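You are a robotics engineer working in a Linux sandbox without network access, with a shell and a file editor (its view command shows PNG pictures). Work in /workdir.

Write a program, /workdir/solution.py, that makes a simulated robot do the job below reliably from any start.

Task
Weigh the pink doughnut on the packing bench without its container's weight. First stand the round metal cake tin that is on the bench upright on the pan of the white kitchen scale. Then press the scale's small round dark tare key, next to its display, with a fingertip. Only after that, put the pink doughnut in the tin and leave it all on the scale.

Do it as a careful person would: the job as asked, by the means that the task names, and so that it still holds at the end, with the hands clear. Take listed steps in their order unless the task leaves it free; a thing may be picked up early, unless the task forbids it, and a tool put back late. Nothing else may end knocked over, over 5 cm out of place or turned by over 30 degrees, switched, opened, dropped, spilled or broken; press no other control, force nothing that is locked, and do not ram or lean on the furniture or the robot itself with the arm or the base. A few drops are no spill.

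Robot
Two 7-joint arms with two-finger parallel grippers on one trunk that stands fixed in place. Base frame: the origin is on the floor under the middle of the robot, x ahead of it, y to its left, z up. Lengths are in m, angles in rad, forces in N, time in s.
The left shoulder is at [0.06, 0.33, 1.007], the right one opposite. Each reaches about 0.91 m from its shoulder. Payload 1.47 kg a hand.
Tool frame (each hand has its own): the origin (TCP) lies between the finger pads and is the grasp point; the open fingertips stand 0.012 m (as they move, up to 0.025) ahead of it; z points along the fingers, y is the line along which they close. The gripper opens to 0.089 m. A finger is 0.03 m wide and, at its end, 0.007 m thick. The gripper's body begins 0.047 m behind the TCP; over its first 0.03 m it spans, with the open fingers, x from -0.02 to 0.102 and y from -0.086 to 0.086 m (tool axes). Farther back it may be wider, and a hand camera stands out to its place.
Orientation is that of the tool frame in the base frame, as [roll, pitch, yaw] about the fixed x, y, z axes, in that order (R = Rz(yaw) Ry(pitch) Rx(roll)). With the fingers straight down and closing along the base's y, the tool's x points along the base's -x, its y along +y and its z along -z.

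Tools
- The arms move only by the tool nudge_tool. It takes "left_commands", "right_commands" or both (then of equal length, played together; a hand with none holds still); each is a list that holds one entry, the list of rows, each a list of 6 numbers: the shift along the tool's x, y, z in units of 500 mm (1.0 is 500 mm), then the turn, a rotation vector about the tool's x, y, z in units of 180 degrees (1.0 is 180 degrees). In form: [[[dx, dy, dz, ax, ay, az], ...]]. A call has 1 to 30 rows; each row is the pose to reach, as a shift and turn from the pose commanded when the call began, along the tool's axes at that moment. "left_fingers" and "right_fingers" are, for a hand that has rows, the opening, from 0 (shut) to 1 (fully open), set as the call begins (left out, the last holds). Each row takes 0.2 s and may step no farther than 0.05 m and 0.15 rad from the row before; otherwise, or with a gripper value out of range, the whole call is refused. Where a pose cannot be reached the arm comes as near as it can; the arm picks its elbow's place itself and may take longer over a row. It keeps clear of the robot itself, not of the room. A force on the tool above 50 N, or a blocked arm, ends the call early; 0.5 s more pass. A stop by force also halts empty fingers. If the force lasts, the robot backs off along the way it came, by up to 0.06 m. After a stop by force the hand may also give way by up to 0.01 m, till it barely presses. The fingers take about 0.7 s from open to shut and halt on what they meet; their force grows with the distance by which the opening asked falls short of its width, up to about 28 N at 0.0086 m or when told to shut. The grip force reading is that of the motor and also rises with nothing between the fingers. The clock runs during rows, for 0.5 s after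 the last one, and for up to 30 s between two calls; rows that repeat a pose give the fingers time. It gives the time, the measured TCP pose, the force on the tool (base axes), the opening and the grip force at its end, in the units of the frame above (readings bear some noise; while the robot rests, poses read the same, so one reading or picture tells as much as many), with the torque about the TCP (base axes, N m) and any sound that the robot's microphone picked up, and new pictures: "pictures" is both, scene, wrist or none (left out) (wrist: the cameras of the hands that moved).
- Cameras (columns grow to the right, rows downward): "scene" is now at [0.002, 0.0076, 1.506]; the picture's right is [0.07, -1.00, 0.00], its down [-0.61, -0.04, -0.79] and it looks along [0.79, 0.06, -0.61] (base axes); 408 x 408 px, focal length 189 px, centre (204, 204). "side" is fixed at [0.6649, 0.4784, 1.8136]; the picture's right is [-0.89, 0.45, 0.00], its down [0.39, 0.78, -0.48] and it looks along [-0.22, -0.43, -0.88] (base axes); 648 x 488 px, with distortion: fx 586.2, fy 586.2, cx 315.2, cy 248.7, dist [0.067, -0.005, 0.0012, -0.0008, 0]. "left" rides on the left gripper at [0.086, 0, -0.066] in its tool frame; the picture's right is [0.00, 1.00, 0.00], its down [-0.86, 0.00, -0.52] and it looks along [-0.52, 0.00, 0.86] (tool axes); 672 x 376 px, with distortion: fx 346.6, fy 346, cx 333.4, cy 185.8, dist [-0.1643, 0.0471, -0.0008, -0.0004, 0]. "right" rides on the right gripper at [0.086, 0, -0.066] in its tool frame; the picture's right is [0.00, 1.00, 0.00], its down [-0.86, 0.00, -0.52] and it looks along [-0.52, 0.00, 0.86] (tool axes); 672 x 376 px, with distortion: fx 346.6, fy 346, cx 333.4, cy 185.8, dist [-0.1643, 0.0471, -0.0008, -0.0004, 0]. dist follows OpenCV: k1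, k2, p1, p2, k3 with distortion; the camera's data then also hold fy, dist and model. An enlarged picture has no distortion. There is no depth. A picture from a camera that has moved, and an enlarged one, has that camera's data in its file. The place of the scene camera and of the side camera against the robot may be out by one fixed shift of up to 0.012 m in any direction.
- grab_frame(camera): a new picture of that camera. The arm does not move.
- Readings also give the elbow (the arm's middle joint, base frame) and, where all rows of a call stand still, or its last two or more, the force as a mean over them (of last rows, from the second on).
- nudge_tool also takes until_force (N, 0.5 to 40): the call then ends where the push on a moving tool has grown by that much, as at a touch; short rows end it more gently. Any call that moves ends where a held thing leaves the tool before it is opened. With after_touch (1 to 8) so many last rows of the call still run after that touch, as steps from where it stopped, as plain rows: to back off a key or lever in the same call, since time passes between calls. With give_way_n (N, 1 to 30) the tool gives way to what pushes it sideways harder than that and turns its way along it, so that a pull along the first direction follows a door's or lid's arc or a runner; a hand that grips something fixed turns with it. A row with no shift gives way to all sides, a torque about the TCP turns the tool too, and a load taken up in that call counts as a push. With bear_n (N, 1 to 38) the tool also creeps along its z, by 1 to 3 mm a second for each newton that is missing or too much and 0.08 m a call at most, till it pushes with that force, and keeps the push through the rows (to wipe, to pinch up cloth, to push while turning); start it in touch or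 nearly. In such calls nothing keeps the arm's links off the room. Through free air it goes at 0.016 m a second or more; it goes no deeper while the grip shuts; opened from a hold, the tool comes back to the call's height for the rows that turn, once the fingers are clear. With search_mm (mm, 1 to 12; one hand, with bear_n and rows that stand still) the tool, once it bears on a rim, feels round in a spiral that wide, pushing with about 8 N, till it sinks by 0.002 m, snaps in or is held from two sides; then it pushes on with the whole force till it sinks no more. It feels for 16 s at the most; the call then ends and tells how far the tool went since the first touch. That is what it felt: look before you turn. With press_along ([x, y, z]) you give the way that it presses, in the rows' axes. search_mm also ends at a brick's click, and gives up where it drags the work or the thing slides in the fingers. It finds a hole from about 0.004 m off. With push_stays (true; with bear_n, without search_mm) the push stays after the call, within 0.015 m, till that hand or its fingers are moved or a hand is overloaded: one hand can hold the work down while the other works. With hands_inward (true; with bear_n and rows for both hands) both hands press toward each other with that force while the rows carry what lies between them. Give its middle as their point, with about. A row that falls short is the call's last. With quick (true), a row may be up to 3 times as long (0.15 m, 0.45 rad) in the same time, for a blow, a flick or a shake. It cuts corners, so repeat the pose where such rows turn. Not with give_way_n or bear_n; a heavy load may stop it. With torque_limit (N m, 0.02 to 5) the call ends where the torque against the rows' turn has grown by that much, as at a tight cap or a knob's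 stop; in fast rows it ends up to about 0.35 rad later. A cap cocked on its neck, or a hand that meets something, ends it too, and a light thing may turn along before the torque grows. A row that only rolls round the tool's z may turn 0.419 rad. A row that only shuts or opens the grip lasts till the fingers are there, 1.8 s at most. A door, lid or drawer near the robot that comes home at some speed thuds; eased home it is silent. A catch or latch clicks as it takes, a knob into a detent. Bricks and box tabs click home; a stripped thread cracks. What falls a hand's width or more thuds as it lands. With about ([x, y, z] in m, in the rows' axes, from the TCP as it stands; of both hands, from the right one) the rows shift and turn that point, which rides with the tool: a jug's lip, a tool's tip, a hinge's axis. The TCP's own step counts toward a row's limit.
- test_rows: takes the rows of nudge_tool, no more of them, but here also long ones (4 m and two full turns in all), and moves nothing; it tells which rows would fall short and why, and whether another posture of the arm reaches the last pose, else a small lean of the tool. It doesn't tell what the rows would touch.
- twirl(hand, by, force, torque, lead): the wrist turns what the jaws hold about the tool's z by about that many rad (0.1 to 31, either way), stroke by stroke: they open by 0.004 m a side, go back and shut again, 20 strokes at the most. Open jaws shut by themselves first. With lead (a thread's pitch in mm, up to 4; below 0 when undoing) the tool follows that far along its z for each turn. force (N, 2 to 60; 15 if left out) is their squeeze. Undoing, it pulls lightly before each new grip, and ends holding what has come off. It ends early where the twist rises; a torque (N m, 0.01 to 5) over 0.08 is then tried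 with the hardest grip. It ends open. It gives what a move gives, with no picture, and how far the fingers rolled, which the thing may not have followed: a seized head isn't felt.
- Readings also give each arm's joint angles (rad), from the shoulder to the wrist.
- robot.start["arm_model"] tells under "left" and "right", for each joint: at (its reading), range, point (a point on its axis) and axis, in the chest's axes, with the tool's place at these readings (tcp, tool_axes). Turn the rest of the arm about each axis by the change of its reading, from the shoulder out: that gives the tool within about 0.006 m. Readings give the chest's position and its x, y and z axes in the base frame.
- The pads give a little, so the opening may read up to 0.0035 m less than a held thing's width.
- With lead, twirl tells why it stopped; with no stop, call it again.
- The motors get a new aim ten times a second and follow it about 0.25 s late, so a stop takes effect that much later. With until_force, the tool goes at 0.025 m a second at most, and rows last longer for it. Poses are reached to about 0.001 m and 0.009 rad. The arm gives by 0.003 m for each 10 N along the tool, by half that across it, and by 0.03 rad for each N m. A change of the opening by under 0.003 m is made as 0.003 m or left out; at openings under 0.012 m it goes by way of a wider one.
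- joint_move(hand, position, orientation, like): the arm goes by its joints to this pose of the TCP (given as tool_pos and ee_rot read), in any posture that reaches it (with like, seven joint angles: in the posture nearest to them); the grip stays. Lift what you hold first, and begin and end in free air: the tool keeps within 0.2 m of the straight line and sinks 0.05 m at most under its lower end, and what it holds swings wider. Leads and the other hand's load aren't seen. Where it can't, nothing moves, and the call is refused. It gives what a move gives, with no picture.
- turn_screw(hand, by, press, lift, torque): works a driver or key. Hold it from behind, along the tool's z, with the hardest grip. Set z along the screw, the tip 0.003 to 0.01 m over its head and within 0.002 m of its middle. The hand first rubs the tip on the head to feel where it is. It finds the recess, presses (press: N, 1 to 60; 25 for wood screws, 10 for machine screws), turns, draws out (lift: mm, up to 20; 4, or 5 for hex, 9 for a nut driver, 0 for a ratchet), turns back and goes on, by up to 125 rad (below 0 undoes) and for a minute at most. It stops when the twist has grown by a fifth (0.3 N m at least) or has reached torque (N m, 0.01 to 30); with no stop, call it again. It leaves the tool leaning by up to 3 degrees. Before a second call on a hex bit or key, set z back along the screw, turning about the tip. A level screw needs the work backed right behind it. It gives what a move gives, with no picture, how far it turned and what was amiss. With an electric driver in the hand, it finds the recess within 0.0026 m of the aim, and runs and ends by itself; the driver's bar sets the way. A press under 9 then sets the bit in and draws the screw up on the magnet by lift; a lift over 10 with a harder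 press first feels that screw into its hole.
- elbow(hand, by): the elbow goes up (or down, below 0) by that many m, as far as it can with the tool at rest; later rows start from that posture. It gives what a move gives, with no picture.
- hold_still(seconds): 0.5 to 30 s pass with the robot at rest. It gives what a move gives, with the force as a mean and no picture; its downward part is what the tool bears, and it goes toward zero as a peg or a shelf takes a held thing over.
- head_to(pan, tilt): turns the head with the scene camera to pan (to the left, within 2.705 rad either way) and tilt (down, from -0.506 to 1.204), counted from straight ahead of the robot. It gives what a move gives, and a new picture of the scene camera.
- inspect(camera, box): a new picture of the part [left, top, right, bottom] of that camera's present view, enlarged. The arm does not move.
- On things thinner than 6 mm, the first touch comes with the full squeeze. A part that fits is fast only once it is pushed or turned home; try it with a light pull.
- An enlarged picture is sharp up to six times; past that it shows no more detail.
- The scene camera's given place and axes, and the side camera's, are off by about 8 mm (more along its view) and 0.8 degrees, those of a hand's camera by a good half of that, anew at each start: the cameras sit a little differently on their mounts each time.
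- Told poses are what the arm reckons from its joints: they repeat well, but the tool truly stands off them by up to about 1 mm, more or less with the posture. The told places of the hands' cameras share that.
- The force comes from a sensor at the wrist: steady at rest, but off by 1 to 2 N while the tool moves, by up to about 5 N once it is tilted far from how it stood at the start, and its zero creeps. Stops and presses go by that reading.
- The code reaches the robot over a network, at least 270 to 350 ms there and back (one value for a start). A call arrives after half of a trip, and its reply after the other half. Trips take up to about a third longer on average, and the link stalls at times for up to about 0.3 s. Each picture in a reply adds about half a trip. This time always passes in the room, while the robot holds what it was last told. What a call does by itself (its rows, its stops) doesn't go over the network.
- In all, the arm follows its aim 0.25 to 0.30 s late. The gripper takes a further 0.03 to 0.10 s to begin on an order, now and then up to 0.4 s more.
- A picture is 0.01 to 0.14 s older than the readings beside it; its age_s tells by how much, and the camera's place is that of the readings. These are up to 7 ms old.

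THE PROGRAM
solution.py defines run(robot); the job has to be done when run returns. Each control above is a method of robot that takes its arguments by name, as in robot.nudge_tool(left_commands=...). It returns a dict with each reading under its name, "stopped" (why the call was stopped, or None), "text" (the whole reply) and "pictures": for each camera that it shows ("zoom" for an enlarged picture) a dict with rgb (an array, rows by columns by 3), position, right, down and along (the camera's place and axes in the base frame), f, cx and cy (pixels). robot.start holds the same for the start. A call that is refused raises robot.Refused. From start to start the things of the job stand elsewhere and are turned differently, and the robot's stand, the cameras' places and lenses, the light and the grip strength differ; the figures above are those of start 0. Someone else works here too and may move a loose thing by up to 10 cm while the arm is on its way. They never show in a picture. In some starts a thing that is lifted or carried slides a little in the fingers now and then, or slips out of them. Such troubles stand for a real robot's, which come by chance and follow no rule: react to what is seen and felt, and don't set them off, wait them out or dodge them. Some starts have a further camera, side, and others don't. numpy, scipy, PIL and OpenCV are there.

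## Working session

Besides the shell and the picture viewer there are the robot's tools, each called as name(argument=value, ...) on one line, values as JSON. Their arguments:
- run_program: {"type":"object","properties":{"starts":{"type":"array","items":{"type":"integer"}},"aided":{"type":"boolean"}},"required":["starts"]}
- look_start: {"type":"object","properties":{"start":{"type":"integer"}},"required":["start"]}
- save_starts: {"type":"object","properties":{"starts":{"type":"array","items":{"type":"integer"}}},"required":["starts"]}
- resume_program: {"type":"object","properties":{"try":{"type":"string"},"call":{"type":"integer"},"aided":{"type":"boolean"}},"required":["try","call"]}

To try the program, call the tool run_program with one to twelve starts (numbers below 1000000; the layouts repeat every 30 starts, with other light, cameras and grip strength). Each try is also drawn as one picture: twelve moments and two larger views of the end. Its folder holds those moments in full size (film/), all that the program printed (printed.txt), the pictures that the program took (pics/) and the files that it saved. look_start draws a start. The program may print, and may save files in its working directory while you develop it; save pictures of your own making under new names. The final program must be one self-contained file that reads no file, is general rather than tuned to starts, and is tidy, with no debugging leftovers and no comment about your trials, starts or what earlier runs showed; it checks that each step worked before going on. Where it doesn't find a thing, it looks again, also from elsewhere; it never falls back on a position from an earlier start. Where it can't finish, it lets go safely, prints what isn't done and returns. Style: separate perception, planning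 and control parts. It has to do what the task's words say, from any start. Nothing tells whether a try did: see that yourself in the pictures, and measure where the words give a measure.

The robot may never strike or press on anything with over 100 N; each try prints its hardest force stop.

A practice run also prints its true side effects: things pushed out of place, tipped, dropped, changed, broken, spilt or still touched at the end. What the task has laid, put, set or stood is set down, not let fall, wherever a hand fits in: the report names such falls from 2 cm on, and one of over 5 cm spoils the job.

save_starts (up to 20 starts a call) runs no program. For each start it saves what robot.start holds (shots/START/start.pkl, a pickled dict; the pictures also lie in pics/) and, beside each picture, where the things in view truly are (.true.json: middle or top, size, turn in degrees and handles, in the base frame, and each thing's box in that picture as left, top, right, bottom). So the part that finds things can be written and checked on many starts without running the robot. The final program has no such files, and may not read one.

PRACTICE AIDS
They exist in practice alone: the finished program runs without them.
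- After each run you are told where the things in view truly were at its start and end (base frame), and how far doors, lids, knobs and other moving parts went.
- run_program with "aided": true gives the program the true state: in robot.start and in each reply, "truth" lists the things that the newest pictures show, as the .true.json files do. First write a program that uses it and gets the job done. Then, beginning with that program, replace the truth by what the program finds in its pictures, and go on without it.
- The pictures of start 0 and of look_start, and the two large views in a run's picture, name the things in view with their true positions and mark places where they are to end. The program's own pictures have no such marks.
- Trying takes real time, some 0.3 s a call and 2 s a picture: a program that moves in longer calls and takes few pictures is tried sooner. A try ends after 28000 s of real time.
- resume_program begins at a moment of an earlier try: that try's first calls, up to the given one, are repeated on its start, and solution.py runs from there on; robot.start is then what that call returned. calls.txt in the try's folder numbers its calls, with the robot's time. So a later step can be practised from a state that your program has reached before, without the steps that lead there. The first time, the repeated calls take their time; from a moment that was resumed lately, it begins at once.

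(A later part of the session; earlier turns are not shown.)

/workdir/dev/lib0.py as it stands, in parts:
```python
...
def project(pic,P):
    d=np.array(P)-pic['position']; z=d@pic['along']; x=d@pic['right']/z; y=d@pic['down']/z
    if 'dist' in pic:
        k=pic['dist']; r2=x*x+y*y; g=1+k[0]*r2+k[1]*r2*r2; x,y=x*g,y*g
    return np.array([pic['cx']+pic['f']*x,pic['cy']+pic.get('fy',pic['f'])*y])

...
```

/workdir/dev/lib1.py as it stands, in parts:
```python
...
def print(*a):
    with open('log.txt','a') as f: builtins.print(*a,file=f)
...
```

View /workdir/dev/t.png

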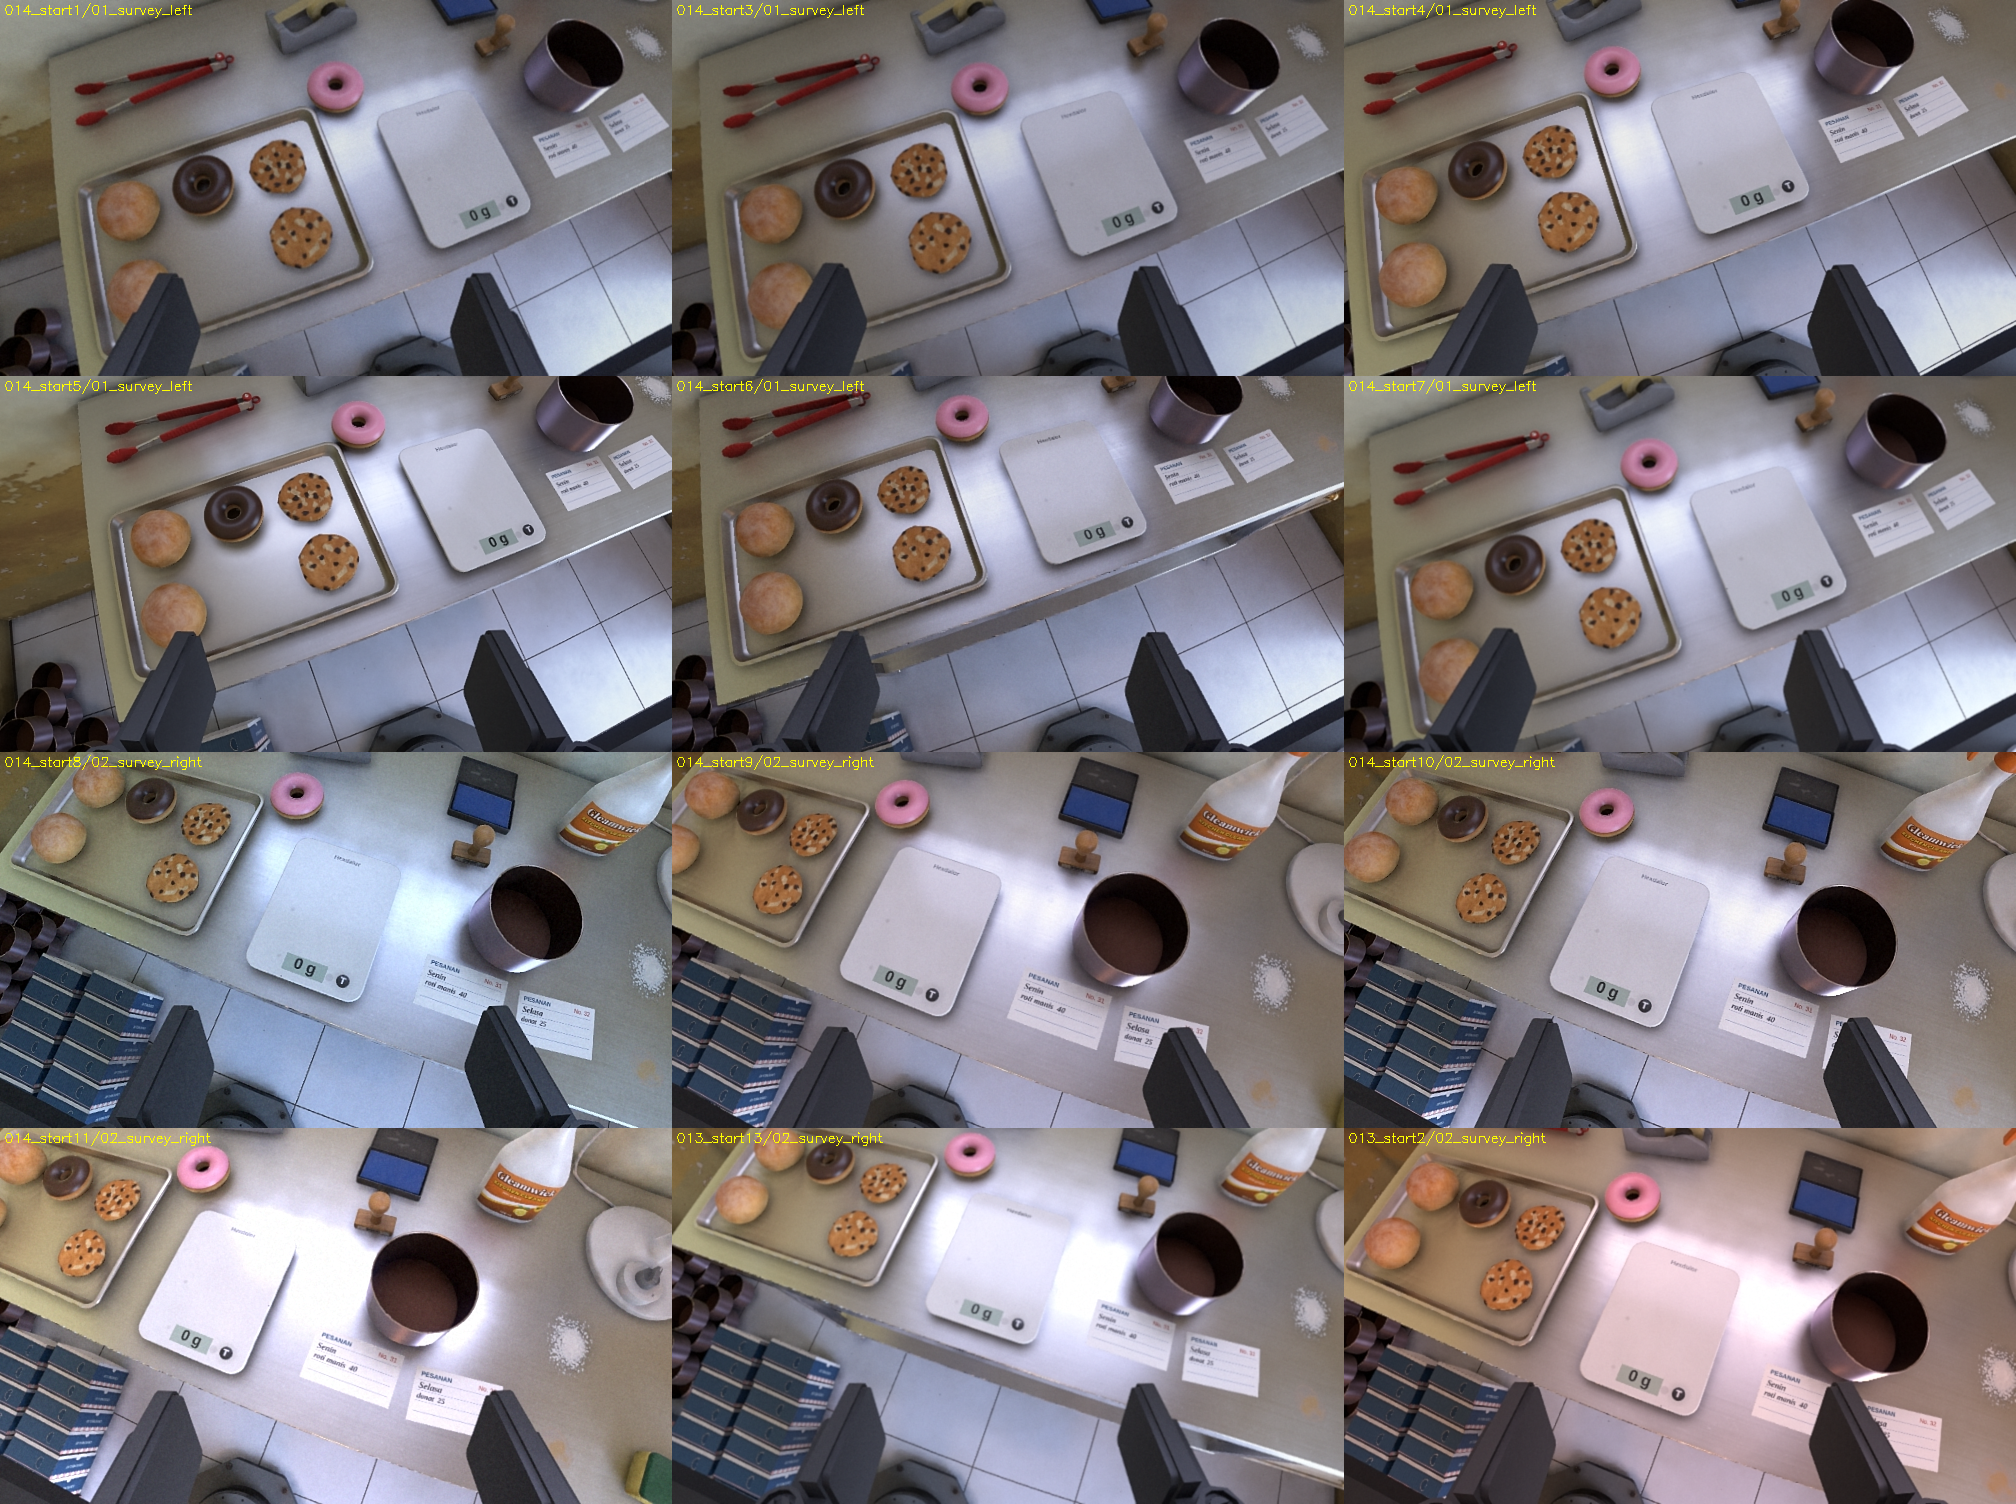

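```bash
cd /workdir && cat > dev/data.py <<'E'
import glob, pickle, numpy as np, os
def load(pat):
    for f in sorted(glob.glob(pat)):
        d=pickle.load(open(f,'rb')); d['file']=f
        p=np.array(d['pic']['position']); d['hand']=None
        for h in('left','right'):
            if np.linalg.norm(p-d['last'][h+'_tool_pos'])<0.12: d['hand']=h
        yield d
RUNS=sorted(glob.glob('/workdir/runs/01[34]_*'))+['/workdir/runs/012_start42','/workdir/runs/011_start12']
E
python - <<'E'
import sys; sys.path.insert(0,'dev')
from data import *; import cv2
ims=[]
for r in ('runs/014_start9','runs/014_start5'):
    D=[d for d in load(r+'/[0-9]*.pkl') if d['hand']=='left' and d['last']['left_gripper_width']>0.087]
    m=np.max([d['pic']['rgb'] for d in D],axis=0); print(len(D),[d['last']['left_gripper_width'] for d in D])
    ims.append(cv2.resize((255*(m[216:,60:620,::-1]/255.)**0.6).astype(np.uint8),None,fx=3,fy=3,interpolation=cv2.INTER_CUBIC))
cv2.imwrite('dev/t.png',np.vstack(ims))
E
```

```text
7 [0.0888, 0.0888, 0.0888, 0.0888, 0.0888, 0.0888, 0.0888]
7 [0.0888, 0.0888, 0.0888, 0.0888, 0.0888, 0.0888, 0.0883]
```

View /workdir/dev/t.png

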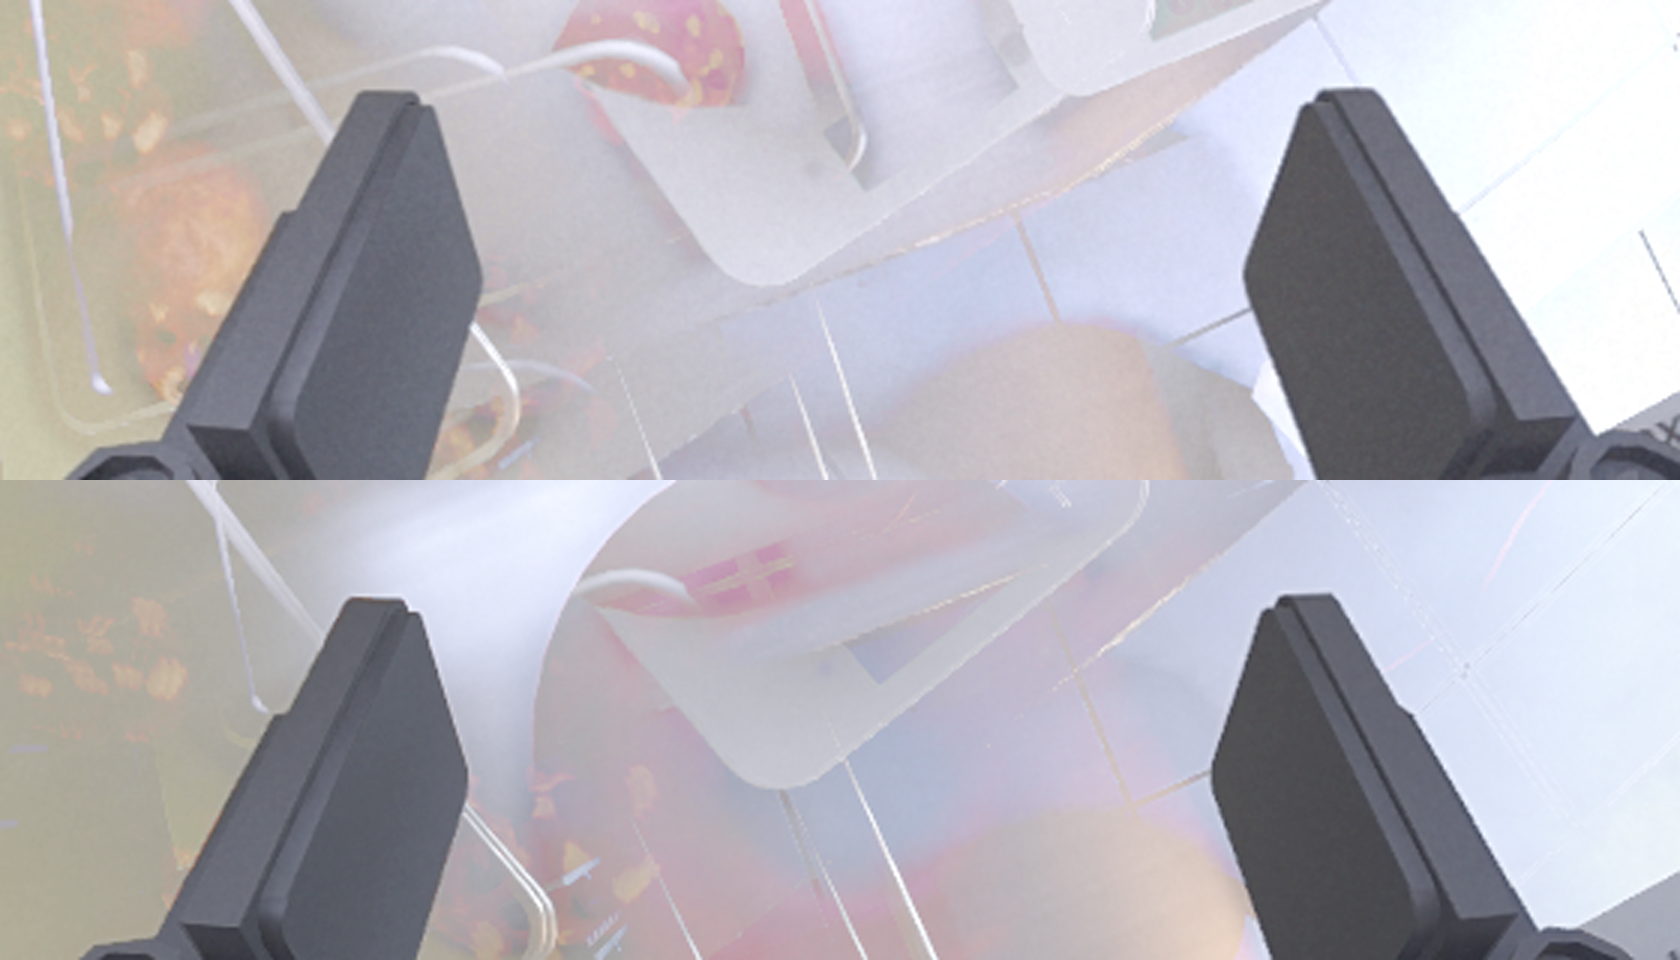

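```bash
cd /workdir && cat > dev/s1.py <<'E'
import sys; sys.path.insert(0,'dev')
from data import *; import cv2
from lib0 import project
np.set_printoptions(precision=2,suppress=True,linewidth=170)
def samp(pic,P):
    U=np.array([project(pic,p) for p in P]); H,W=pic['rgb'].shape[:2]
    if (U<2).any() or (U[:,0]>W-3).any() or (U[:,1]>H-3).any(): return None
    return np.median(pic['rgb'][U[:,1].round().astype(int),U[:,0].round().astype(int)].astype(float),0)
ch=lambda c:np.array([np.log((c[0]+4)/(c[1]+4)),np.log((c[2]+4)/(c[1]+4))])
a=np.linspace(0,2*np.pi,20,endpoint=False); ring=np.c_[np.cos(a),np.sin(a),0*a]
from collections import defaultdict
S=defaultdict(list)
for r in RUNS:
    for d in load(r+'/[0-9]*.pkl'):
        n=os.path.basename(d['file'])[3:-4]; pic=d['pic']; T=d['truth']
        if n not in('survey_left','survey_right','scale','tinst2','dnst2','dnhover','scale_d','key1'): continue
        im=pic['rgb'][::3,::3].reshape(-1,3).astype(float); g=im.min(1); sel=(g>np.median(g))&(im.max(1)<250)
        wb=np.median(ch(im[sel].T),axis=1); L=np.median(im[sel].mean(1))
        S['wb'].append(np.r_[wb,L/100])
        yaw=np.radians(T['kitchen scale']['yaw']+90); f=np.array([np.cos(yaw),np.sin(yaw),0]); l=np.array([-f[1],f[0],0]); key=np.array(T['kitchen scale tare button']['handles'][0])
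        tin=np.array(T['round cake tin']['centre'])
        for k,P in dict(dn=np.array(T['doughnut']['centre'])+ring*0.0275+[0,0,0.016],tin=tin+ring*0.055+[0,0,.04],disp=[key+l*(0.055+s*0.024)+f*t-[0,0,.003] for s in(-1,1) for t in(-.006,0,.006)],
            body=[key+l*(0.055+s)+f*t-[0,0,.003] for s in(-.02,0,.02) for t in(-.016,.016)],key=key+ring*0.0068).items():
            c=samp(pic,P)
            if c is not None: S[k+' '+n].append(np.r_[ch(c)-wb,c.mean()/L])
for k in sorted(S):
    v=np.array(S[k]); print(k.ljust(20),len(v),'min',v.min(0),'med',np.median(v,0),'max',v.max(0))
E
python dev/s1.py
```

```text
Traceback (most recent call last):
  File "/workdir/dev/s1.py", line 20, in <module>
    yaw=np.radians(T['kitchen scale']['yaw']+90); f=np.array([np.cos(yaw),np.sin(yaw),0]); l=np.array([-f[1],f[0],0]); key=np.array(T['kitchen scale tare button']['handles'][0])
                   ~^^^^^^^^^^^^^^^^^
KeyError: 'kitchen scale'
```

```bash
cd /workdir && python - <<'E'
s=open('dev/data.py').read()
s=s.replace("        yield d\n","        if 'kitchen scale' not in d['truth']: d['truth']['kitchen scale']=dict(yaw=d['truth']['kitchen scale pan']['yaw'])\n        yield d\n")
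open('dev/data.py','w').write(s)
E
python dev/s1.py
```

```text
body key1            15 min [-0.03 -0.05  0.8 ] med [ 0.01 -0.02  0.92] max [ 0.02 -0.01  1.01]
body scale           30 min [-0.04 -0.05  0.89] med [-0.   -0.    1.05] max [0.01 0.01 1.12]
body scale_d         30 min [-0.05 -0.05  0.76] med [ 0.01 -0.02  0.92] max [0.02 0.   1.03]
body survey_left     13 min [-0.02 -0.03  1.11] med [-0.   -0.01  1.15] max [ 0.01 -0.    1.2 ]
body survey_right    13 min [-0.03 -0.02  1.09] med [-0.01 -0.01  1.22] max [-0.    0.01  1.33]
body tinst2          15 min [-0.09 -0.02  0.31] med [-0.03  0.    0.69] max [0.02 0.08 1.11]
disp key1            15 min [-0.09 -0.08  0.49] med [-0.07 -0.06  0.67] max [-0.05 -0.05  0.76]
disp scale           30 min [-0.1  -0.07  0.61] med [-0.08 -0.06  0.8 ] max [-0.03 -0.02  0.98]
disp scale_d         30 min [-0.11 -0.08  0.63] med [-0.07 -0.06  0.73] max [-0.01 -0.02  0.9 ]
disp survey_left     13 min [-0.09 -0.08  0.89] med [-0.08 -0.06  0.93] max [-0.01 -0.    1.08]
disp survey_right    13 min [-0.1  -0.08  0.93] med [-0.09 -0.05  0.96] max [-0.07 -0.03  1.04]
disp tinst2          15 min [-0.1  -0.06  0.31] med [-0.08 -0.02  0.56] max [-0.01  0.07  0.9 ]
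dn dnhover           13 min [0.37 0.12 0.87] med [0.41 0.15 0.88] max [0.43 0.19 0.95]
dn dnst2             15 min [0.36 0.13 0.96] med [0.39 0.14 0.98] max [0.4  0.18 1.02]
dn scale_d           28 min [0.33 0.12 0.73] med [0.39 0.18 0.88] max [0.41 0.2  0.94]
dn survey_left       13 min [0.27 0.11 0.93] med [0.37 0.12 0.99] max [0.4  0.14 1.07]
dn survey_right      14 min [0.29 0.09 0.89] med [0.37 0.13 1.02] max [0.41 0.16 1.15]
dn tinst2            13 min [0.37 0.12 0.81] med [0.4  0.14 0.91] max [0.41 0.16 1.01]
key key1             15 min [-0.03 -0.    0.25] med [0.   0.04 0.31] max [0.02 0.08 0.9 ]
key scale            30 min [-0.06 -0.01  0.27] med [0.   0.04 0.44] max [0.03 0.12 1.06]
key scale_d          30 min [-0.03 -0.02  0.27] med [0.   0.01 0.88] max [0.03 0.07 1.06]
key survey_left      13 min [-0.02 -0.03  0.32] med [ 0.   -0.    1.05] max [0.01 0.12 1.14]
key survey_right     13 min [-0.03  0.    0.36] med [-0.01  0.03  0.77] max [0.01 0.07 1.15]
key tinst2           15 min [-0.12 -0.01  0.29] med [-0.    0.03  0.58] max [0.01 0.1  1.01]
tin scale            15 min [ 0.32 -0.06  0.07] med [0.38 0.08 0.1 ] max [0.52 0.23 0.14]
tin scale_d          30 min [ 0.32 -0.01  0.06] med [0.5  0.09 0.11] max [0.57 0.25 0.15]
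tin survey_left      9 min [ 0.33 -0.17  0.04] med [ 0.49 -0.09  0.06] max [ 0.6  -0.    0.13]
tin survey_right     13 min [ 0.32 -0.3   0.05] med [ 0.46 -0.07  0.09] max [0.61 0.1  0.21]
tin tinst2           15 min [ 0.37 -0.22  0.05] med [ 0.52 -0.02  0.07] max [0.63 0.08 0.14]
wb                   150 min [-0.08  0.    1.23] med [0.01 0.08 1.65] max [0.15 0.12 2.07]
```

```bash
mkdir -p /workdir/src && cd /workdir && cat > src/a_head.py <<'E'
"""Weigh the pink doughnut: stand the cake tin on the scale, tare, put the doughnut in.

The file has four parts: perception (pictures to places), planning (places to hand
poses), control (hand poses to robot calls) and the job, which ties them together.
Lengths are in m, angles in rad, forces in N, places in the base frame.
"""
from dataclasses import dataclass, replace

import cv2
import numpy as np
from scipy.optimize import least_squares
from scipy.spatial.transform import Rotation

# Shapes of the things of the job.
TIN_RADIUS = 0.069
TIN_WALL = 0.003
TIN_HEIGHT = 0.080
DOUGHNUT_RING = 0.0275          # radius of the circle through the middle of the dough
DOUGHNUT_TUBE = 0.0165          # radius of the dough round that circle
DOUGHNUT_RADIUS = DOUGHNUT_RING + DOUGHNUT_TUBE
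SCALE_HEIGHT = 0.018
KEY_HEIGHT = 0.021
KEY_RADIUS = 0.0085
# Places on the scale, as (ahead, to the left) of its key.
PAN_MIDDLE = (0.104, 0.055)
SCALE_MIDDLE, SCALE_HALF = (0.086, 0.055), (0.110, 0.085)
DISPLAY_MIDDLE, DISPLAY_HALF = (0.0, 0.055), (0.0115, 0.028)

# The robot.
HANDS = ("left", "right")
FULL_OPENING = 0.0888
FINGER_HALF_WIDTH = 0.015
CAMERA_PLACE = np.array([0.086, 0.0, -0.066])      # in the tool frame
CAMERA_AXIS = np.array([-0.517, 0.0, 0.856])
CAMERA_TILT = 0.54                                 # the lean at which it looks straight down

UP = np.array([0.0, 0.0, 1.0])


class Setback(Exception):
    """A step did not work; the job looks at how things stand and tries again."""


@dataclass(frozen=True)
class Pose:
    """A place and the axes (as columns) of a tool frame."""
    place: np.ndarray
    axes: np.ndarray

    def shifted(self, shift):
        return Pose(self.place + shift, self.axes)

    def raised(self, height):
        return self.shifted(UP * height)

    def to_base(self, points):
        return self.place + np.asarray(points) @ self.axes.T

    def to_tool(self, points):
        return (np.asarray(points) - self.place) @ self.axes

    def turn_to(self, other):
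        """The rotation vector, in this frame, that leads to the other's axes."""
        return Rotation.from_matrix(self.axes.T @ other.axes).as_rotvec()

    def toward(self, other, share):
        turn = Rotation.from_rotvec(share * self.turn_to(other)).as_matrix()
        return Pose(self.place + share * (other.place - self.place), self.axes @ turn)


@dataclass(frozen=True)
class Scale:
    """The kitchen scale: the top of its tare key, and the way from its front to its back."""
    key: np.ndarray
    heading: float

    def point(self, ahead, left):
        """Points on the scale's top, given from the key."""
        ahead, left = (np.asarray(a, float)[..., None] for a in (ahead, left))
        return (self.key + UP * (SCALE_HEIGHT - KEY_HEIGHT)
                + ahead * direction(self.heading) + left * direction(self.heading + np.pi / 2))

    @property
    def pan(self):
        return self.point(*PAN_MIDDLE)

    def covers(self, points, margin=0.0):
        offset = np.asarray(points) - self.point(*SCALE_MIDDLE)
        ahead, left = (np.abs(offset @ direction(self.heading + a)) for a in (0, np.pi / 2))
        return (ahead < SCALE_HALF[0] + margin) & (left < SCALE_HALF[1] + margin)


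def direction(heading):
    """Level unit vectors with these headings."""
    heading = np.asarray(heading, float)
    return np.stack([np.cos(heading), np.sin(heading), np.zeros_like(heading)], axis=-1)


def circle(count):
    return direction(np.linspace(0, 2 * np.pi, count, endpoint=False))


def gap(a, b):
    """Distance seen from above."""
    return np.linalg.norm((np.asarray(a) - np.asarray(b))[..., :2], axis=-1)


def at_height(point, height):
    return np.array([point[0], point[1], height])


def fingertip_reach(opening):
    """How far the fingertips stand ahead of the TCP: they swing forward as they close."""
    swing = 0.035465 - (FULL_OPENING - opening) / 2
    return 0.012 + np.sqrt(0.055 ** 2 - swing ** 2) - np.sqrt(0.055 ** 2 - 0.035465 ** 2)

E
cat > src/b_view.py <<'E'

# ------------------------------------------------------------------------------ perception

class Camera:
    """A camera at one place: maps between pixels and the base frame."""

    def __init__(self, picture):
        self.origin = np.array(picture["position"], float)
        self.axes = np.array([picture["right"], picture["down"], picture["along"]], float).T
        self.focal = np.array([picture["f"], picture.get("fy", picture["f"])])
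        self.centre = np.array([picture["cx"], picture["cy"]])
        self.lens = np.array(picture.get("dist", np.zeros(5)), float)

    def _distort(self, flat):
        k1, k2, p1, p2, k3 = self.lens
        x, y = flat[..., 0], flat[..., 1]
        r2 = x * x + y * y
        gain = 1 + r2 * (k1 + r2 * (k2 + r2 * k3))
        return np.stack([x * gain + 2 * p1 * x * y + p2 * (r2 + 2 * x * x),
                         y * gain + 2 * p2 * x * y + p1 * (r2 + 2 * y * y)], axis=-1)

    def project(self, points):
        local = (np.asarray(points) - self.origin) @ self.axes
        flat = local[..., :2] / np.maximum(local[..., 2:], 1e-3)
        return self.centre + self.focal * self._distort(np.clip(flat, -3, 3))

    def slopes(self, pixels):
        """The pixels' rays, scaled to go down by 1; those near level are cut short."""
        seen = (np.asarray(pixels, float) - self.centre) / self.focal
        flat = seen.copy()
        for _ in range(8):
            flat += seen - self._distort(flat)
        rays = np.concatenate([flat, np.ones_like(flat[..., :1])], axis=-1) @ self.axes.T
        return rays / np.maximum(-rays[..., 2:], 0.2)

    def pixel_size(self, point):
        return np.linalg.norm(point - self.origin) / self.focal[0]


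class View(Camera):
    """A picture as layers in which the bench's ordinary white is 1, whatever the light."""

    def __init__(self, picture, mount=None, hand=None, opening=FULL_OPENING):
        super().__init__(picture)
        if mount is not None:
            self.origin, self.axes = mount.correct(self, hand)
        self.rgb = picture["rgb"]
        self.hidden = np.zeros(self.rgb.shape[:2], np.uint8)
        if hand is not None:
            self._hide_fingers(hand, opening)
        red, green, blue = cv2.split(self._balanced())
        self.light = (red + green + blue) / 3
        self.blush = red - green
        self.redness = np.log(red / green)
        self.blueness = np.log(blue / green)

    def _balanced(self):
        rgb = cv2.GaussianBlur(self.rgb.astype(np.float32), (0, 0), 0.7) + 4
        pixels = rgb[::3, ::3].reshape(-1, 3)
        least = pixels.min(axis=1)
        bright = pixels[least >= np.median(least)]
        unclipped = bright[bright.max(axis=1) < 254]
        bright = unclipped if len(unclipped) > 0.2 * len(bright) else bright
        cast = np.median(bright / bright.mean(axis=1, keepdims=True), axis=0)
        return rgb / (cast * np.median(bright.mean(axis=1)))

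    def _hide_fingers(self, hand, opening):
        tip = fingertip_reach(opening)
        for side in (-1, 1):
            for back, front, inner, outer, half in ((0.040, -0.002, -0.0015, 0.013, 0.017),
                                                    (0.060, 0.036, -0.0015, 0.036, 0.021)):
                corners = [(x, side * (opening / 2 + y), tip - z)
                           for x in (-half, half) for y in (inner, outer) for z in (back, front)]
                pixels = self.project(hand.to_base(corners)).round().astype(np.int32)
                cv2.fillConvexPoly(self.hidden, cv2.convexHull(pixels), 1)

    def sample(self, layer, points):
        """The layer's values at these points, NaN where they are out of sight."""
        pixels = self.project(points).astype(np.float32)
        shown = np.where(self.hidden > 0, np.nan, layer).astype(np.float32)
        grid = pixels.reshape(-1, pixels.shape[-2], 2)
        values = cv2.remap(shown, grid, None, cv2.INTER_LINEAR,
                           borderMode=cv2.BORDER_CONSTANT, borderValue=np.nan)
        return values.reshape(pixels.shape[:-1])

    def share(self, mask, points):
        """Of those points that are in sight, the share that lies in the mask."""
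        values = self.sample(mask, points)
        return np.nansum(values) / max(np.isfinite(values).sum(), 1)

    def ground_grid(self, height, cell, reach=0.65):
        """A level grid of points at this height under the part of the room in view."""
        rows, columns = self.hidden.shape
        border = [(u, v) for u in (0, columns / 2, columns) for v in (0, rows / 2, rows)]
        hits = self.origin + self.slopes(border) * (self.origin[2] - height)
        low = np.maximum(hits.min(axis=0), hits[4] - reach)
        high = np.minimum(hits.max(axis=0), hits[4] + reach)
        x, y = np.meshgrid(np.arange(low[0], high[0], cell), np.arange(low[1], high[1], cell))
        return np.stack([x, y, np.full_like(x, height)], axis=-1)

E
cat > src/d_ring.py <<'E'

@dataclass(frozen=True)
class Ring:
    """A level round outline: a circle, or a torus with this tube radius round the circle."""
    centre: np.ndarray
    radius: float
    tube: float = 0.0
    support: float = 0.0        # the share of the whole outline that was found as an edge

    def outline_radius(self, slopes, outward):
        """How far out the outline seems to lie, for rays that pass it with these slopes."""
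        return self.radius + self.tube * np.sqrt(1 + np.sum(slopes * outward, axis=-1) ** 2)

    def misses(self, origins, slopes):
        """By how much these rays pass outside the outline."""
        offset = origins + slopes * (origins[..., 2:] - self.centre[2]) - self.centre
        distance = np.maximum(np.linalg.norm(offset, axis=-1), 1e-6)
        return distance - self.outline_radius(slopes, offset / distance[:, None])

    def moved_to_height(self, height, origin):
        """The ring on the same line of sight from origin, at another height."""
        stretch = (origin[2] - height) / (origin[2] - self.centre[2])
        return replace(self, centre=origin + stretch * (self.centre - origin))


def strongest_fall(profiles, offsets):
    """For each profile, the offset at which it falls most steeply, and the fall around there."""
    falls = np.nan_to_num(profiles[:, :-2] - profiles[:, 2:], nan=-np.inf)
    rows, best = np.arange(len(falls)), np.clip(falls.argmax(axis=1), 1, falls.shape[1] - 2)
    before, peak, after = (falls[rows, best + k] for k in (-1, 0, 1))
    found = np.isfinite(before + after) & (peak >= before) & (peak >= after)
    before, peak, after = (np.where(found, value, 0.0) for value in (before, peak, after))
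    between = 0.5 * (after - before) / np.maximum(2 * peak - before - after, 1e-9)
    return offsets[best + 1] + between * (offsets[1] - offsets[0]), before + peak + after


def edge_rays(view, layer, ring, span, least_fall, count):
    """Rays through the edge within span of the ring's outline, where the layer falls outward."""
    outward = circle(count)
    slopes = ring.centre + ring.radius * outward - view.origin
    radii = ring.outline_radius(slopes / -slopes[:, 2:], outward)
    pixel = view.pixel_size(ring.centre)
    steps = max(int(span / pixel), 2) + 2
    offsets = np.arange(-steps, steps + 1) * pixel
    points = ring.centre + (radii[:, None] + offsets)[..., None] * outward[:, None]
    found, fall = strongest_fall(view.sample(layer, points), offsets)
    edges = (ring.centre + (radii + found)[:, None] * outward)[fall > least_fall] - view.origin
    return edges / -edges[:, 2:]


def fit_ring(views, layer_of, ring, span, least_fall, free_height=False, count=90):
    """Moves the ring onto its edges. Several views give its height and radius, too."""
    free = 4 if len(views) > 1 else 3 if free_height else 2
    layers = [layer_of(view) for view in views]
    pixel = views[0].pixel_size(ring.centre)

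    def changed(change):
        change = np.pad(change, (0, 4 - free))
        return replace(ring, centre=ring.centre + change[:3], radius=ring.radius + change[3])

    for narrowing in (1.0, 0.5, 0.25):
        rays = [edge_rays(view, layer, ring, span * narrowing, least_fall, count)
                for view, layer in zip(views, layers)]
        if min(map(len, rays)) < count / 5:
            return replace(ring, support=0.0)
        origins = np.repeat([view.origin for view in views], list(map(len, rays)), axis=0)
        slopes = np.vstack(rays)
        fit = least_squares(lambda change: changed(change).misses(origins, slopes), np.zeros(free),
                            loss="cauchy", f_scale=max(pixel, 0.2 * span * narrowing))
        ring = changed(fit.x)
        if ring.centre[2] > views[0].origin[2] - 0.05:
            return replace(ring, support=0.0)
    on_outline = np.abs(fit.fun) < max(1.5 * pixel, 0.03 * (ring.radius + ring.tube))
    return replace(ring, support=on_outline.sum() / (count * len(views)))


def ring_guesses(view, mask, radius, tube):
    """Rings of the given size whose outlines would explain the edges of the mask's blobs."""
    mask = cv2.morphologyEx((mask & (view.hidden == 0)).astype(np.uint8), cv2.MORPH_OPEN,
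                            np.ones((3, 3), np.uint8))
    blind = cv2.dilate(view.hidden, np.ones((5, 5), np.uint8),
                       borderType=cv2.BORDER_CONSTANT, borderValue=1)
    contours, _ = cv2.findContours(mask, cv2.RETR_EXTERNAL, cv2.CHAIN_APPROX_NONE)
    chance = np.random.default_rng(0)
    for contour in sorted(contours, key=cv2.contourArea, reverse=True)[:6]:
        pixels = contour[:, 0]
        pixels = pixels[blind[pixels[:, 1], pixels[:, 0]] == 0]
        if len(pixels) < 50:
            continue
        points = view.slopes(pixels)[:, :2]
        for _ in range(2):
            picks = points[chance.integers(len(points), size=(300, 3))]
            system = np.concatenate([2 * picks, np.ones((300, 3, 1))], axis=2)
            middles = (np.linalg.pinv(system) @ np.sum(picks ** 2, axis=2)[..., None])[:, :2, 0]
            sizes = np.linalg.norm(picks[:, 0] - middles, axis=1)[:, None]
            near = np.abs(np.linalg.norm(points - middles[:, None], axis=2) - sizes) < 0.006
            near &= (sizes > (radius + tube) / 1.0) & (sizes < (radius + tube) / 0.07)
            best = near.sum(axis=1).argmax()
            if near[best].sum() < 40:
                break
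            depth = (radius + tube) / sizes[best, 0]
            yield Ring(view.origin + depth * np.append(middles[best], -1), radius, tube)
            points = points[~near[best]]
            if len(points) < 100:
                break


def disc(centre, radii):
    return centre + np.asarray(radii)[:, None, None] * circle(36)


def pink_mask(view):
    return ((view.redness > 0.2) & (view.redness < 0.8) & (view.light > 0.35)
            & (view.blueness > -0.04) & (view.blueness < view.redness))


def tin_darkness(view):
    return -np.sqrt(np.minimum(view.light, 0.8))


def find_tin(view, heights, radius=TIN_RADIUS - TIN_WALL):
    """The inner edge of the tin's rim: a dark disc with its height within the given range."""
    dark = view.light < 0.25
    inside = dark | (view.redness > 0.15)
    found = []
    for ring in ring_guesses(view, dark, radius, 0.0):
        if not heights[0] - 0.04 < ring.centre[2] < heights[1] + 0.04:
            continue
        ring = fit_ring([view], tin_darkness, ring, 0.006, 0.2, free_height=True)
        if (ring.support > 0.3 and heights[0] < ring.centre[2] < heights[1]
                and view.share(dark, disc(ring.centre, [0.85 * radius, 0.92 * radius])) > 0.75
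                and view.share(inside, disc(ring.centre, np.linspace(0, radius, 6)[:-1])) > 0.85):
            found.append(ring)
    return max(found, key=lambda ring: ring.support, default=None)


def find_doughnut(view, heights):
    """The pink doughnut, lying level with its middle within the given range of heights."""
    pink = pink_mask(view)
    found = []
    for ring in ring_guesses(view, pink, DOUGHNUT_RING, DOUGHNUT_TUBE):
        if not heights[0] - 0.08 < ring.centre[2] < heights[1] + 0.08:
            continue
        ring = fit_ring([view], lambda v: v.blush, ring, 0.006, 0.15, free_height=True)
        glaze = disc(ring.centre + UP * 0.8 * DOUGHNUT_TUBE, [0.024, 0.030])
        if (ring.support > 0.3 and heights[0] < ring.centre[2] < heights[1]
                and view.share(pink & (view.light > 0.5), glaze) > 0.7):
            found.append(ring)
    return max(found, key=lambda ring: ring.support, default=None)

E
cat > src/e_scale.py <<'E'

def panel_points(margin, count=9):
    """(ahead, left) of points round the display's border, this far outside it."""
    along = np.linspace(-1, 1, count)
    half_ahead, half_left = DISPLAY_HALF[0] + margin, DISPLAY_HALF[1] + margin
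    ahead = np.r_[np.full(count, half_ahead), np.full(count, -half_ahead),
                  np.tile(0.6 * DISPLAY_HALF[0] * along[::2], 2)]
    left = np.r_[np.tile(0.9 * DISPLAY_HALF[1] * along, 2),
                 np.repeat([half_left, -half_left], len(along[::2]))]
    return DISPLAY_MIDDLE[0] + ahead, DISPLAY_MIDDLE[1] + left


def round_panel(view, layer, key, headings, margin):
    """The layer's values round the display, for each of the headings the scale might have."""
    points = [Scale(key, heading).point(*panel_points(margin)) for heading in headings]
    return view.sample(layer, np.array(points))


def key_guesses(view, height):
    """Dark dots of the key's size on a white ground, the likeliest first."""
    cell = 0.0015
    grid = view.ground_grid(height, cell)
    light = np.nan_to_num(view.sample(np.minimum(view.light, 1.0), grid), nan=0.3)
    distance = cell * np.hypot(*np.mgrid[-9:10, -9:10])
    dot = (distance < KEY_RADIUS - 0.001).astype(np.float32)
    collar = ((distance > KEY_RADIUS + 0.002) & (distance < KEY_RADIUS + 0.004)).astype(np.uint8)
    contrast = cv2.erode(light, collar) - cv2.filter2D(light, -1, dot / dot.sum())
    peaks = (contrast == cv2.dilate(contrast, np.ones((9, 9), np.uint8))) & (contrast > 0.1)
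    return grid[peaks][np.argsort(-contrast[peaks])[:12]]


def find_scale(view, bench):
    """The scale, by its round dark key with the grey-green display beside it."""
    green = cv2.GaussianBlur(np.minimum(-view.redness, -view.blueness), (0, 0), 1.0)
    best, best_score = None, 0.02
    for key in key_guesses(view, bench + KEY_HEIGHT):
        rim = fit_ring([view], lambda v: -v.light, Ring(key, KEY_RADIUS), 0.002, 0.2, count=36)
        if rim.support < 0.7:
            continue
        headings = np.radians(np.arange(0, 360, 3))
        inner, outer = (round_panel(view, green, rim.centre, headings, m) for m in (-0.003, 0.004))
        lit = round_panel(view, view.light, rim.centre, headings, 0.004) > 0.55
        scores = np.nan_to_num(np.clip(inner - outer, -0.08, 0.08) * lit).mean(axis=1)
        if scores.max() > best_score:
            best, best_score = Scale(rim.centre, headings[scores.argmax()]), scores.max()
    if best is None:
        return None
    headings = best.heading + np.radians(np.arange(-6, 6.1, 0.25))
    inner, outer = (round_panel(view, view.light, best.key, headings, m) for m in (-0.001, 0.001))
    sharpness = np.nan_to_num(np.clip(outer - inner, -0.25, 0.25)).mean(axis=1)
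    weights = np.maximum(sharpness - 0.7 * sharpness.max(), 1e-9)
    return replace(best, heading=float(np.average(headings, weights=weights)))


def shows_zero(view, scale):
    """Whether the display reads '0 g', a lone hollow digit; None where it cannot be read."""
    cell = 0.0004
    left, ahead = np.meshgrid(-np.arange(-0.026, 0.026, cell), -np.arange(-0.009, 0.009, cell))
    panel = view.sample(view.light, scale.point(DISPLAY_MIDDLE[0] + ahead, DISPLAY_MIDDLE[1] + left))
    if not np.isfinite(panel).all():
        return None
    ink, ground = np.percentile(panel, [3, 75])
    if ink > 0.75 * ground:
        return None
    written = panel < (ink + ground) / 2
    columns = np.flatnonzero(written.sum(axis=0) > 3)
    if len(columns) == 0 or np.ptp(columns) * cell > 0.032:
        return False
    digit = panel[:, columns[0]:columns[0] + int(0.009 / cell)]
    rows = np.flatnonzero((digit < (ink + ground) / 2).any(axis=1))
    waist = digit[rows[0] + len(rows) // 3:rows[-1] - len(rows) // 3 + 1]
    sides = [part.min(axis=1).max() for part in np.array_split(waist, 2, axis=1)]
    return bool(waist[:, waist.shape[1] // 2].min() > max(sides))

E
cat > dev/ev.py <<'E'
import sys,time; sys.path.insert(0,'/workdir/dev')
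from data import *
src=''.join(open(f).read() for f in sorted(glob.glob('/workdir/src/*.py')))
import types; M=types.ModuleType('M'); sys.modules['M']=M; exec(compile(src,'M','exec'),M.__dict__); from M import *
np.set_printoptions(precision=2,suppress=True,linewidth=170)
def hpose(d): h=d['hand']; return Pose(np.array(d['last'][h+'_tool_pos']),Rotation.from_euler('xyz',d['last'][h+'_ee_rot']).as_matrix())
def mkview(d,mount=None):
    if d['hand'] is None: return View(d['pic'])
    return View(d['pic'],mount,hpose(d),d['last'][d['hand']+'_gripper_width'])
def name(d): return os.path.basename(d['file'])[3:-4]
def truths(d):
    T=d['truth']; return (np.array(T['round cake tin']['centre'])+[0,0,.04],np.array(T['doughnut']['centre'])+[0,0,.0005],np.array(T['kitchen scale tare button']['handles'][0]),np.radians(T['kitchen scale']['yaw']+90))
E
cat > dev/t1.py <<'E'
from ev import *
from collections import defaultdict
S=defaultdict(list); tm=np.zeros(4); n=0
for r in RUNS:
    for d in load(r+'/[0-9]*.pkl'):
        if d['hand'] is None: continue
        nm=name(d); t0=time.time(); v=mkview(d); tin,dn,key,yaw=truths(d); t1=time.time()
        a=find_tin(v,(0.7,1.15)); t2=time.time(); b=find_doughnut(v,(0.65,1.1)); t3=time.time(); c=find_scale(v,0.85); t4=time.time()
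        tm+=np.diff([t0,t1,t2,t3,t4]); n+=1
        S['tin '+nm].append(None if a is None else np.r_[(a.centre-tin)*1000,a.support])
        S['dn '+nm].append(None if b is None else np.r_[(b.centre-dn)*1000,b.support])
        z=None if c is None else shows_zero(v,c)
        S['key '+nm].append(None if c is None else np.r_[(c.key-key)[:2]*1000,np.degrees((c.heading-yaw+np.pi)%(2*np.pi)-np.pi),{None:-1,True:1,False:0}[z]])
print(tm/n)
for k in sorted(S):
    v=np.array([x for x in S[k] if x is not None])
    if len(v): print(k.ljust(17),f'{len(v)}/{len(S[k])}','mean',v.mean(0).round(1),'min',v.min(0).round(1),'max',v.max(0).round(1))
E
cd dev && python t1.py
```

```text
[0.03 0.08 0.04 0.21]
dn dngrip         15/15 mean [  5.3   0.  -15.9   0.4] min [ -0.5  -7.9 -27.3   0.3] max [12.3  6.4 -3.1  0.4]
dn dnhover        15/15 mean [0.9 1.5 1.4 0.9] min [-4.3 -6.  -9.5  0.7] max [ 5.4  6.5 11.5  1. ]
dn dnin           1/15 mean [ -0.7   1.4 -10.3   0.4] min [ -0.7   1.4 -10.3   0.4] max [ -0.7   1.4 -10.3   0.4]
dn dnover         13/15 mean [ -4.4   4.7 -23.4   0.4] min [ -8.8  -3.7 -35.3   0.3] max [ -0.1  11.4 -10.2   0.5]
dn dnst0          15/15 mean [0.4 1.1 2.9 1. ] min [-5.3 -6.6 -8.   1. ] max [ 4.7  5.7 12.7  1. ]
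dn dnst1          15/15 mean [0.1 1.7 2.6 1. ] min [-5.6 -5.6 -8.6  1. ] max [ 4.2  6.6 12.8  1. ]
dn dnst2          15/15 mean [0.6 1.6 2.6 1. ] min [-5.  -5.9 -8.6  1. ] max [ 4.9  6.5 12.6  1. ]
dn dnup           15/15 mean [  4.1   0.3 -15.3   0.4] min [ -0.8  -8.3 -27.3   0.4] max [ 8.   6.5 -3.6  0.4]
dn scale_d        24/30 mean [0.3 1.2 2.2 0.9] min [-4.8 -7.6 -2.2  0.9] max [ 5.   7.8 11.6  1. ]
dn survey_left    13/15 mean [ 2.3  1.3 -0.5  0.9] min [-4.4 -6.9 -5.8  0.8] max [6.2 7.9 7.6 1. ]
dn survey_right   15/15 mean [ 3.4  3.6 -4.5  0.9] min [ -0.1  -4.4 -12.    0.5] max [ 7.5 10.7  7.2  1. ]
dn tinst0         15/15 mean [ 1.1  3.9 -4.6  0.8] min [ -3.8  -4.  -16.3   0.6] max [12.6 18.9  5.2  1. ]
dn tinst1         14/15 mean [  3.    7.5 -10.7   0.7] min [ -3.1  -2.  -27.9   0.5] max [13.6 23.   5.   1. ]
dn tinst2         15/15 mean [ 0.6  1.6 -2.3  0.9] min [ -4.   -4.9 -14.2   0.6] max [10.6  7.   7.7  1. ]
key key1          14/15 mean [-0.  -0.4  0.1  0. ] min [-3.3 -6.4 -0.4  0. ] max [5.6 4.6 0.5 0. ]
key key2          14/15 mean [-0.  -0.4  0.1  0.9] min [-3.2 -6.5 -0.5  0. ] max [5.7 4.7 0.5 1. ]
key scale         30/30 mean [ 0.2 -0.5  0.7  0.5] min [-5.7 -6.8  0.2  0. ] max [8.4 4.4 1.2 1. ]
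key scale_d       30/30 mean [2.3 2.  0.6 0.5] min [-3.9 -7.  -0.   0. ] max [8.4 8.6 1.2 1. ]
key survey_left   13/15 mean [ 0.9  4.3 -0.1  1. ] min [-5.4 -6.8 -0.7  1. ] max [ 4.5 12.5  0.5  1. ]
key survey_right  13/15 mean [-1.3 -0.5  0.   1. ] min [-5.7 -6.6 -0.5  1. ] max [1.8 3.9 0.4 1. ]
key tinst1        9/15 mean [-0.1 -0.5  0.6 -0.6] min [-6.1 -4.8  0.1 -1. ] max [6.8 3.3 1.  1. ]
key tinst2        1/15 mean [ 2.7 -5.1  1.7 -1. ] min [ 2.7 -5.1  1.7 -1. ] max [ 2.7 -5.1  1.7 -1. ]
tin dnin          2/15 mean [ 1.7 -1.8 -0.7  0.4] min [ 0.2 -2.3 -0.9  0.4] max [ 3.3 -1.2 -0.6  0.4]
tin dnover        1/15 mean [ 6.4 -2.6  8.4  0.6] min [ 6.4 -2.6  8.4  0.6] max [ 6.4 -2.6  8.4  0.6]
tin scale         30/30 mean [-0.9  0.1  0.5  0.8] min [ -5.8  -7.7 -13.6   0.5] max [ 6.6  6.3 11.5  1. ]
tin scale_d       30/30 mean [0.8 1.3 0.4 1. ] min [ -4.5  -7.1 -12.    1. ] max [ 5.3  7.1 10.6  1. ]
tin survey_left   13/15 mean [ 2.3 -3.1 -6.2  0.9] min [ -2.6  -9.  -17.2   0.4] max [7.3 4.6 6.2 1. ]
tin survey_right  10/15 mean [-2.9  0.6  0.7  1. ] min [ -9.2  -5.1 -13.5   1. ] max [ 1.3  6.9 11.4  1. ]
tin tinhover      19/19 mean [-0.2 -1.9 -0.3  0.7] min [ -4.   -7.4 -12.1   0.4] max [ 5.4  3.3 11.3  0.8]
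tin tinover       1/15 mean [-1.4 -2.1 -8.   0.3] min [-1.4 -2.1 -8.   0.3] max [-1.4 -2.1 -8.   0.3]
tin tinst0        15/15 mean [-0.8  0.3  1.4  1. ] min [ -4.9  -5.6 -12.    1. ] max [ 7.2  5.6 12.4  1. ]
tin tinst1        15/15 mean [-1.3  0.6  1.4  1. ] min [ -5.5  -5.4 -12.5   1. ] max [ 7.5  6.3 12.8  1. ]
tin tinst2        15/15 mean [-0.9  0.5  1.1  1. ] min [ -5.1  -5.4 -13.    0.9] max [ 7.5  6.  12.3  1. ]
tin tinup         3/15 mean [-1.6 -0.8 -4.7  0.3] min [-2.5 -3.  -9.   0.3] max [-0.7  1.7 -2.4  0.4]
```

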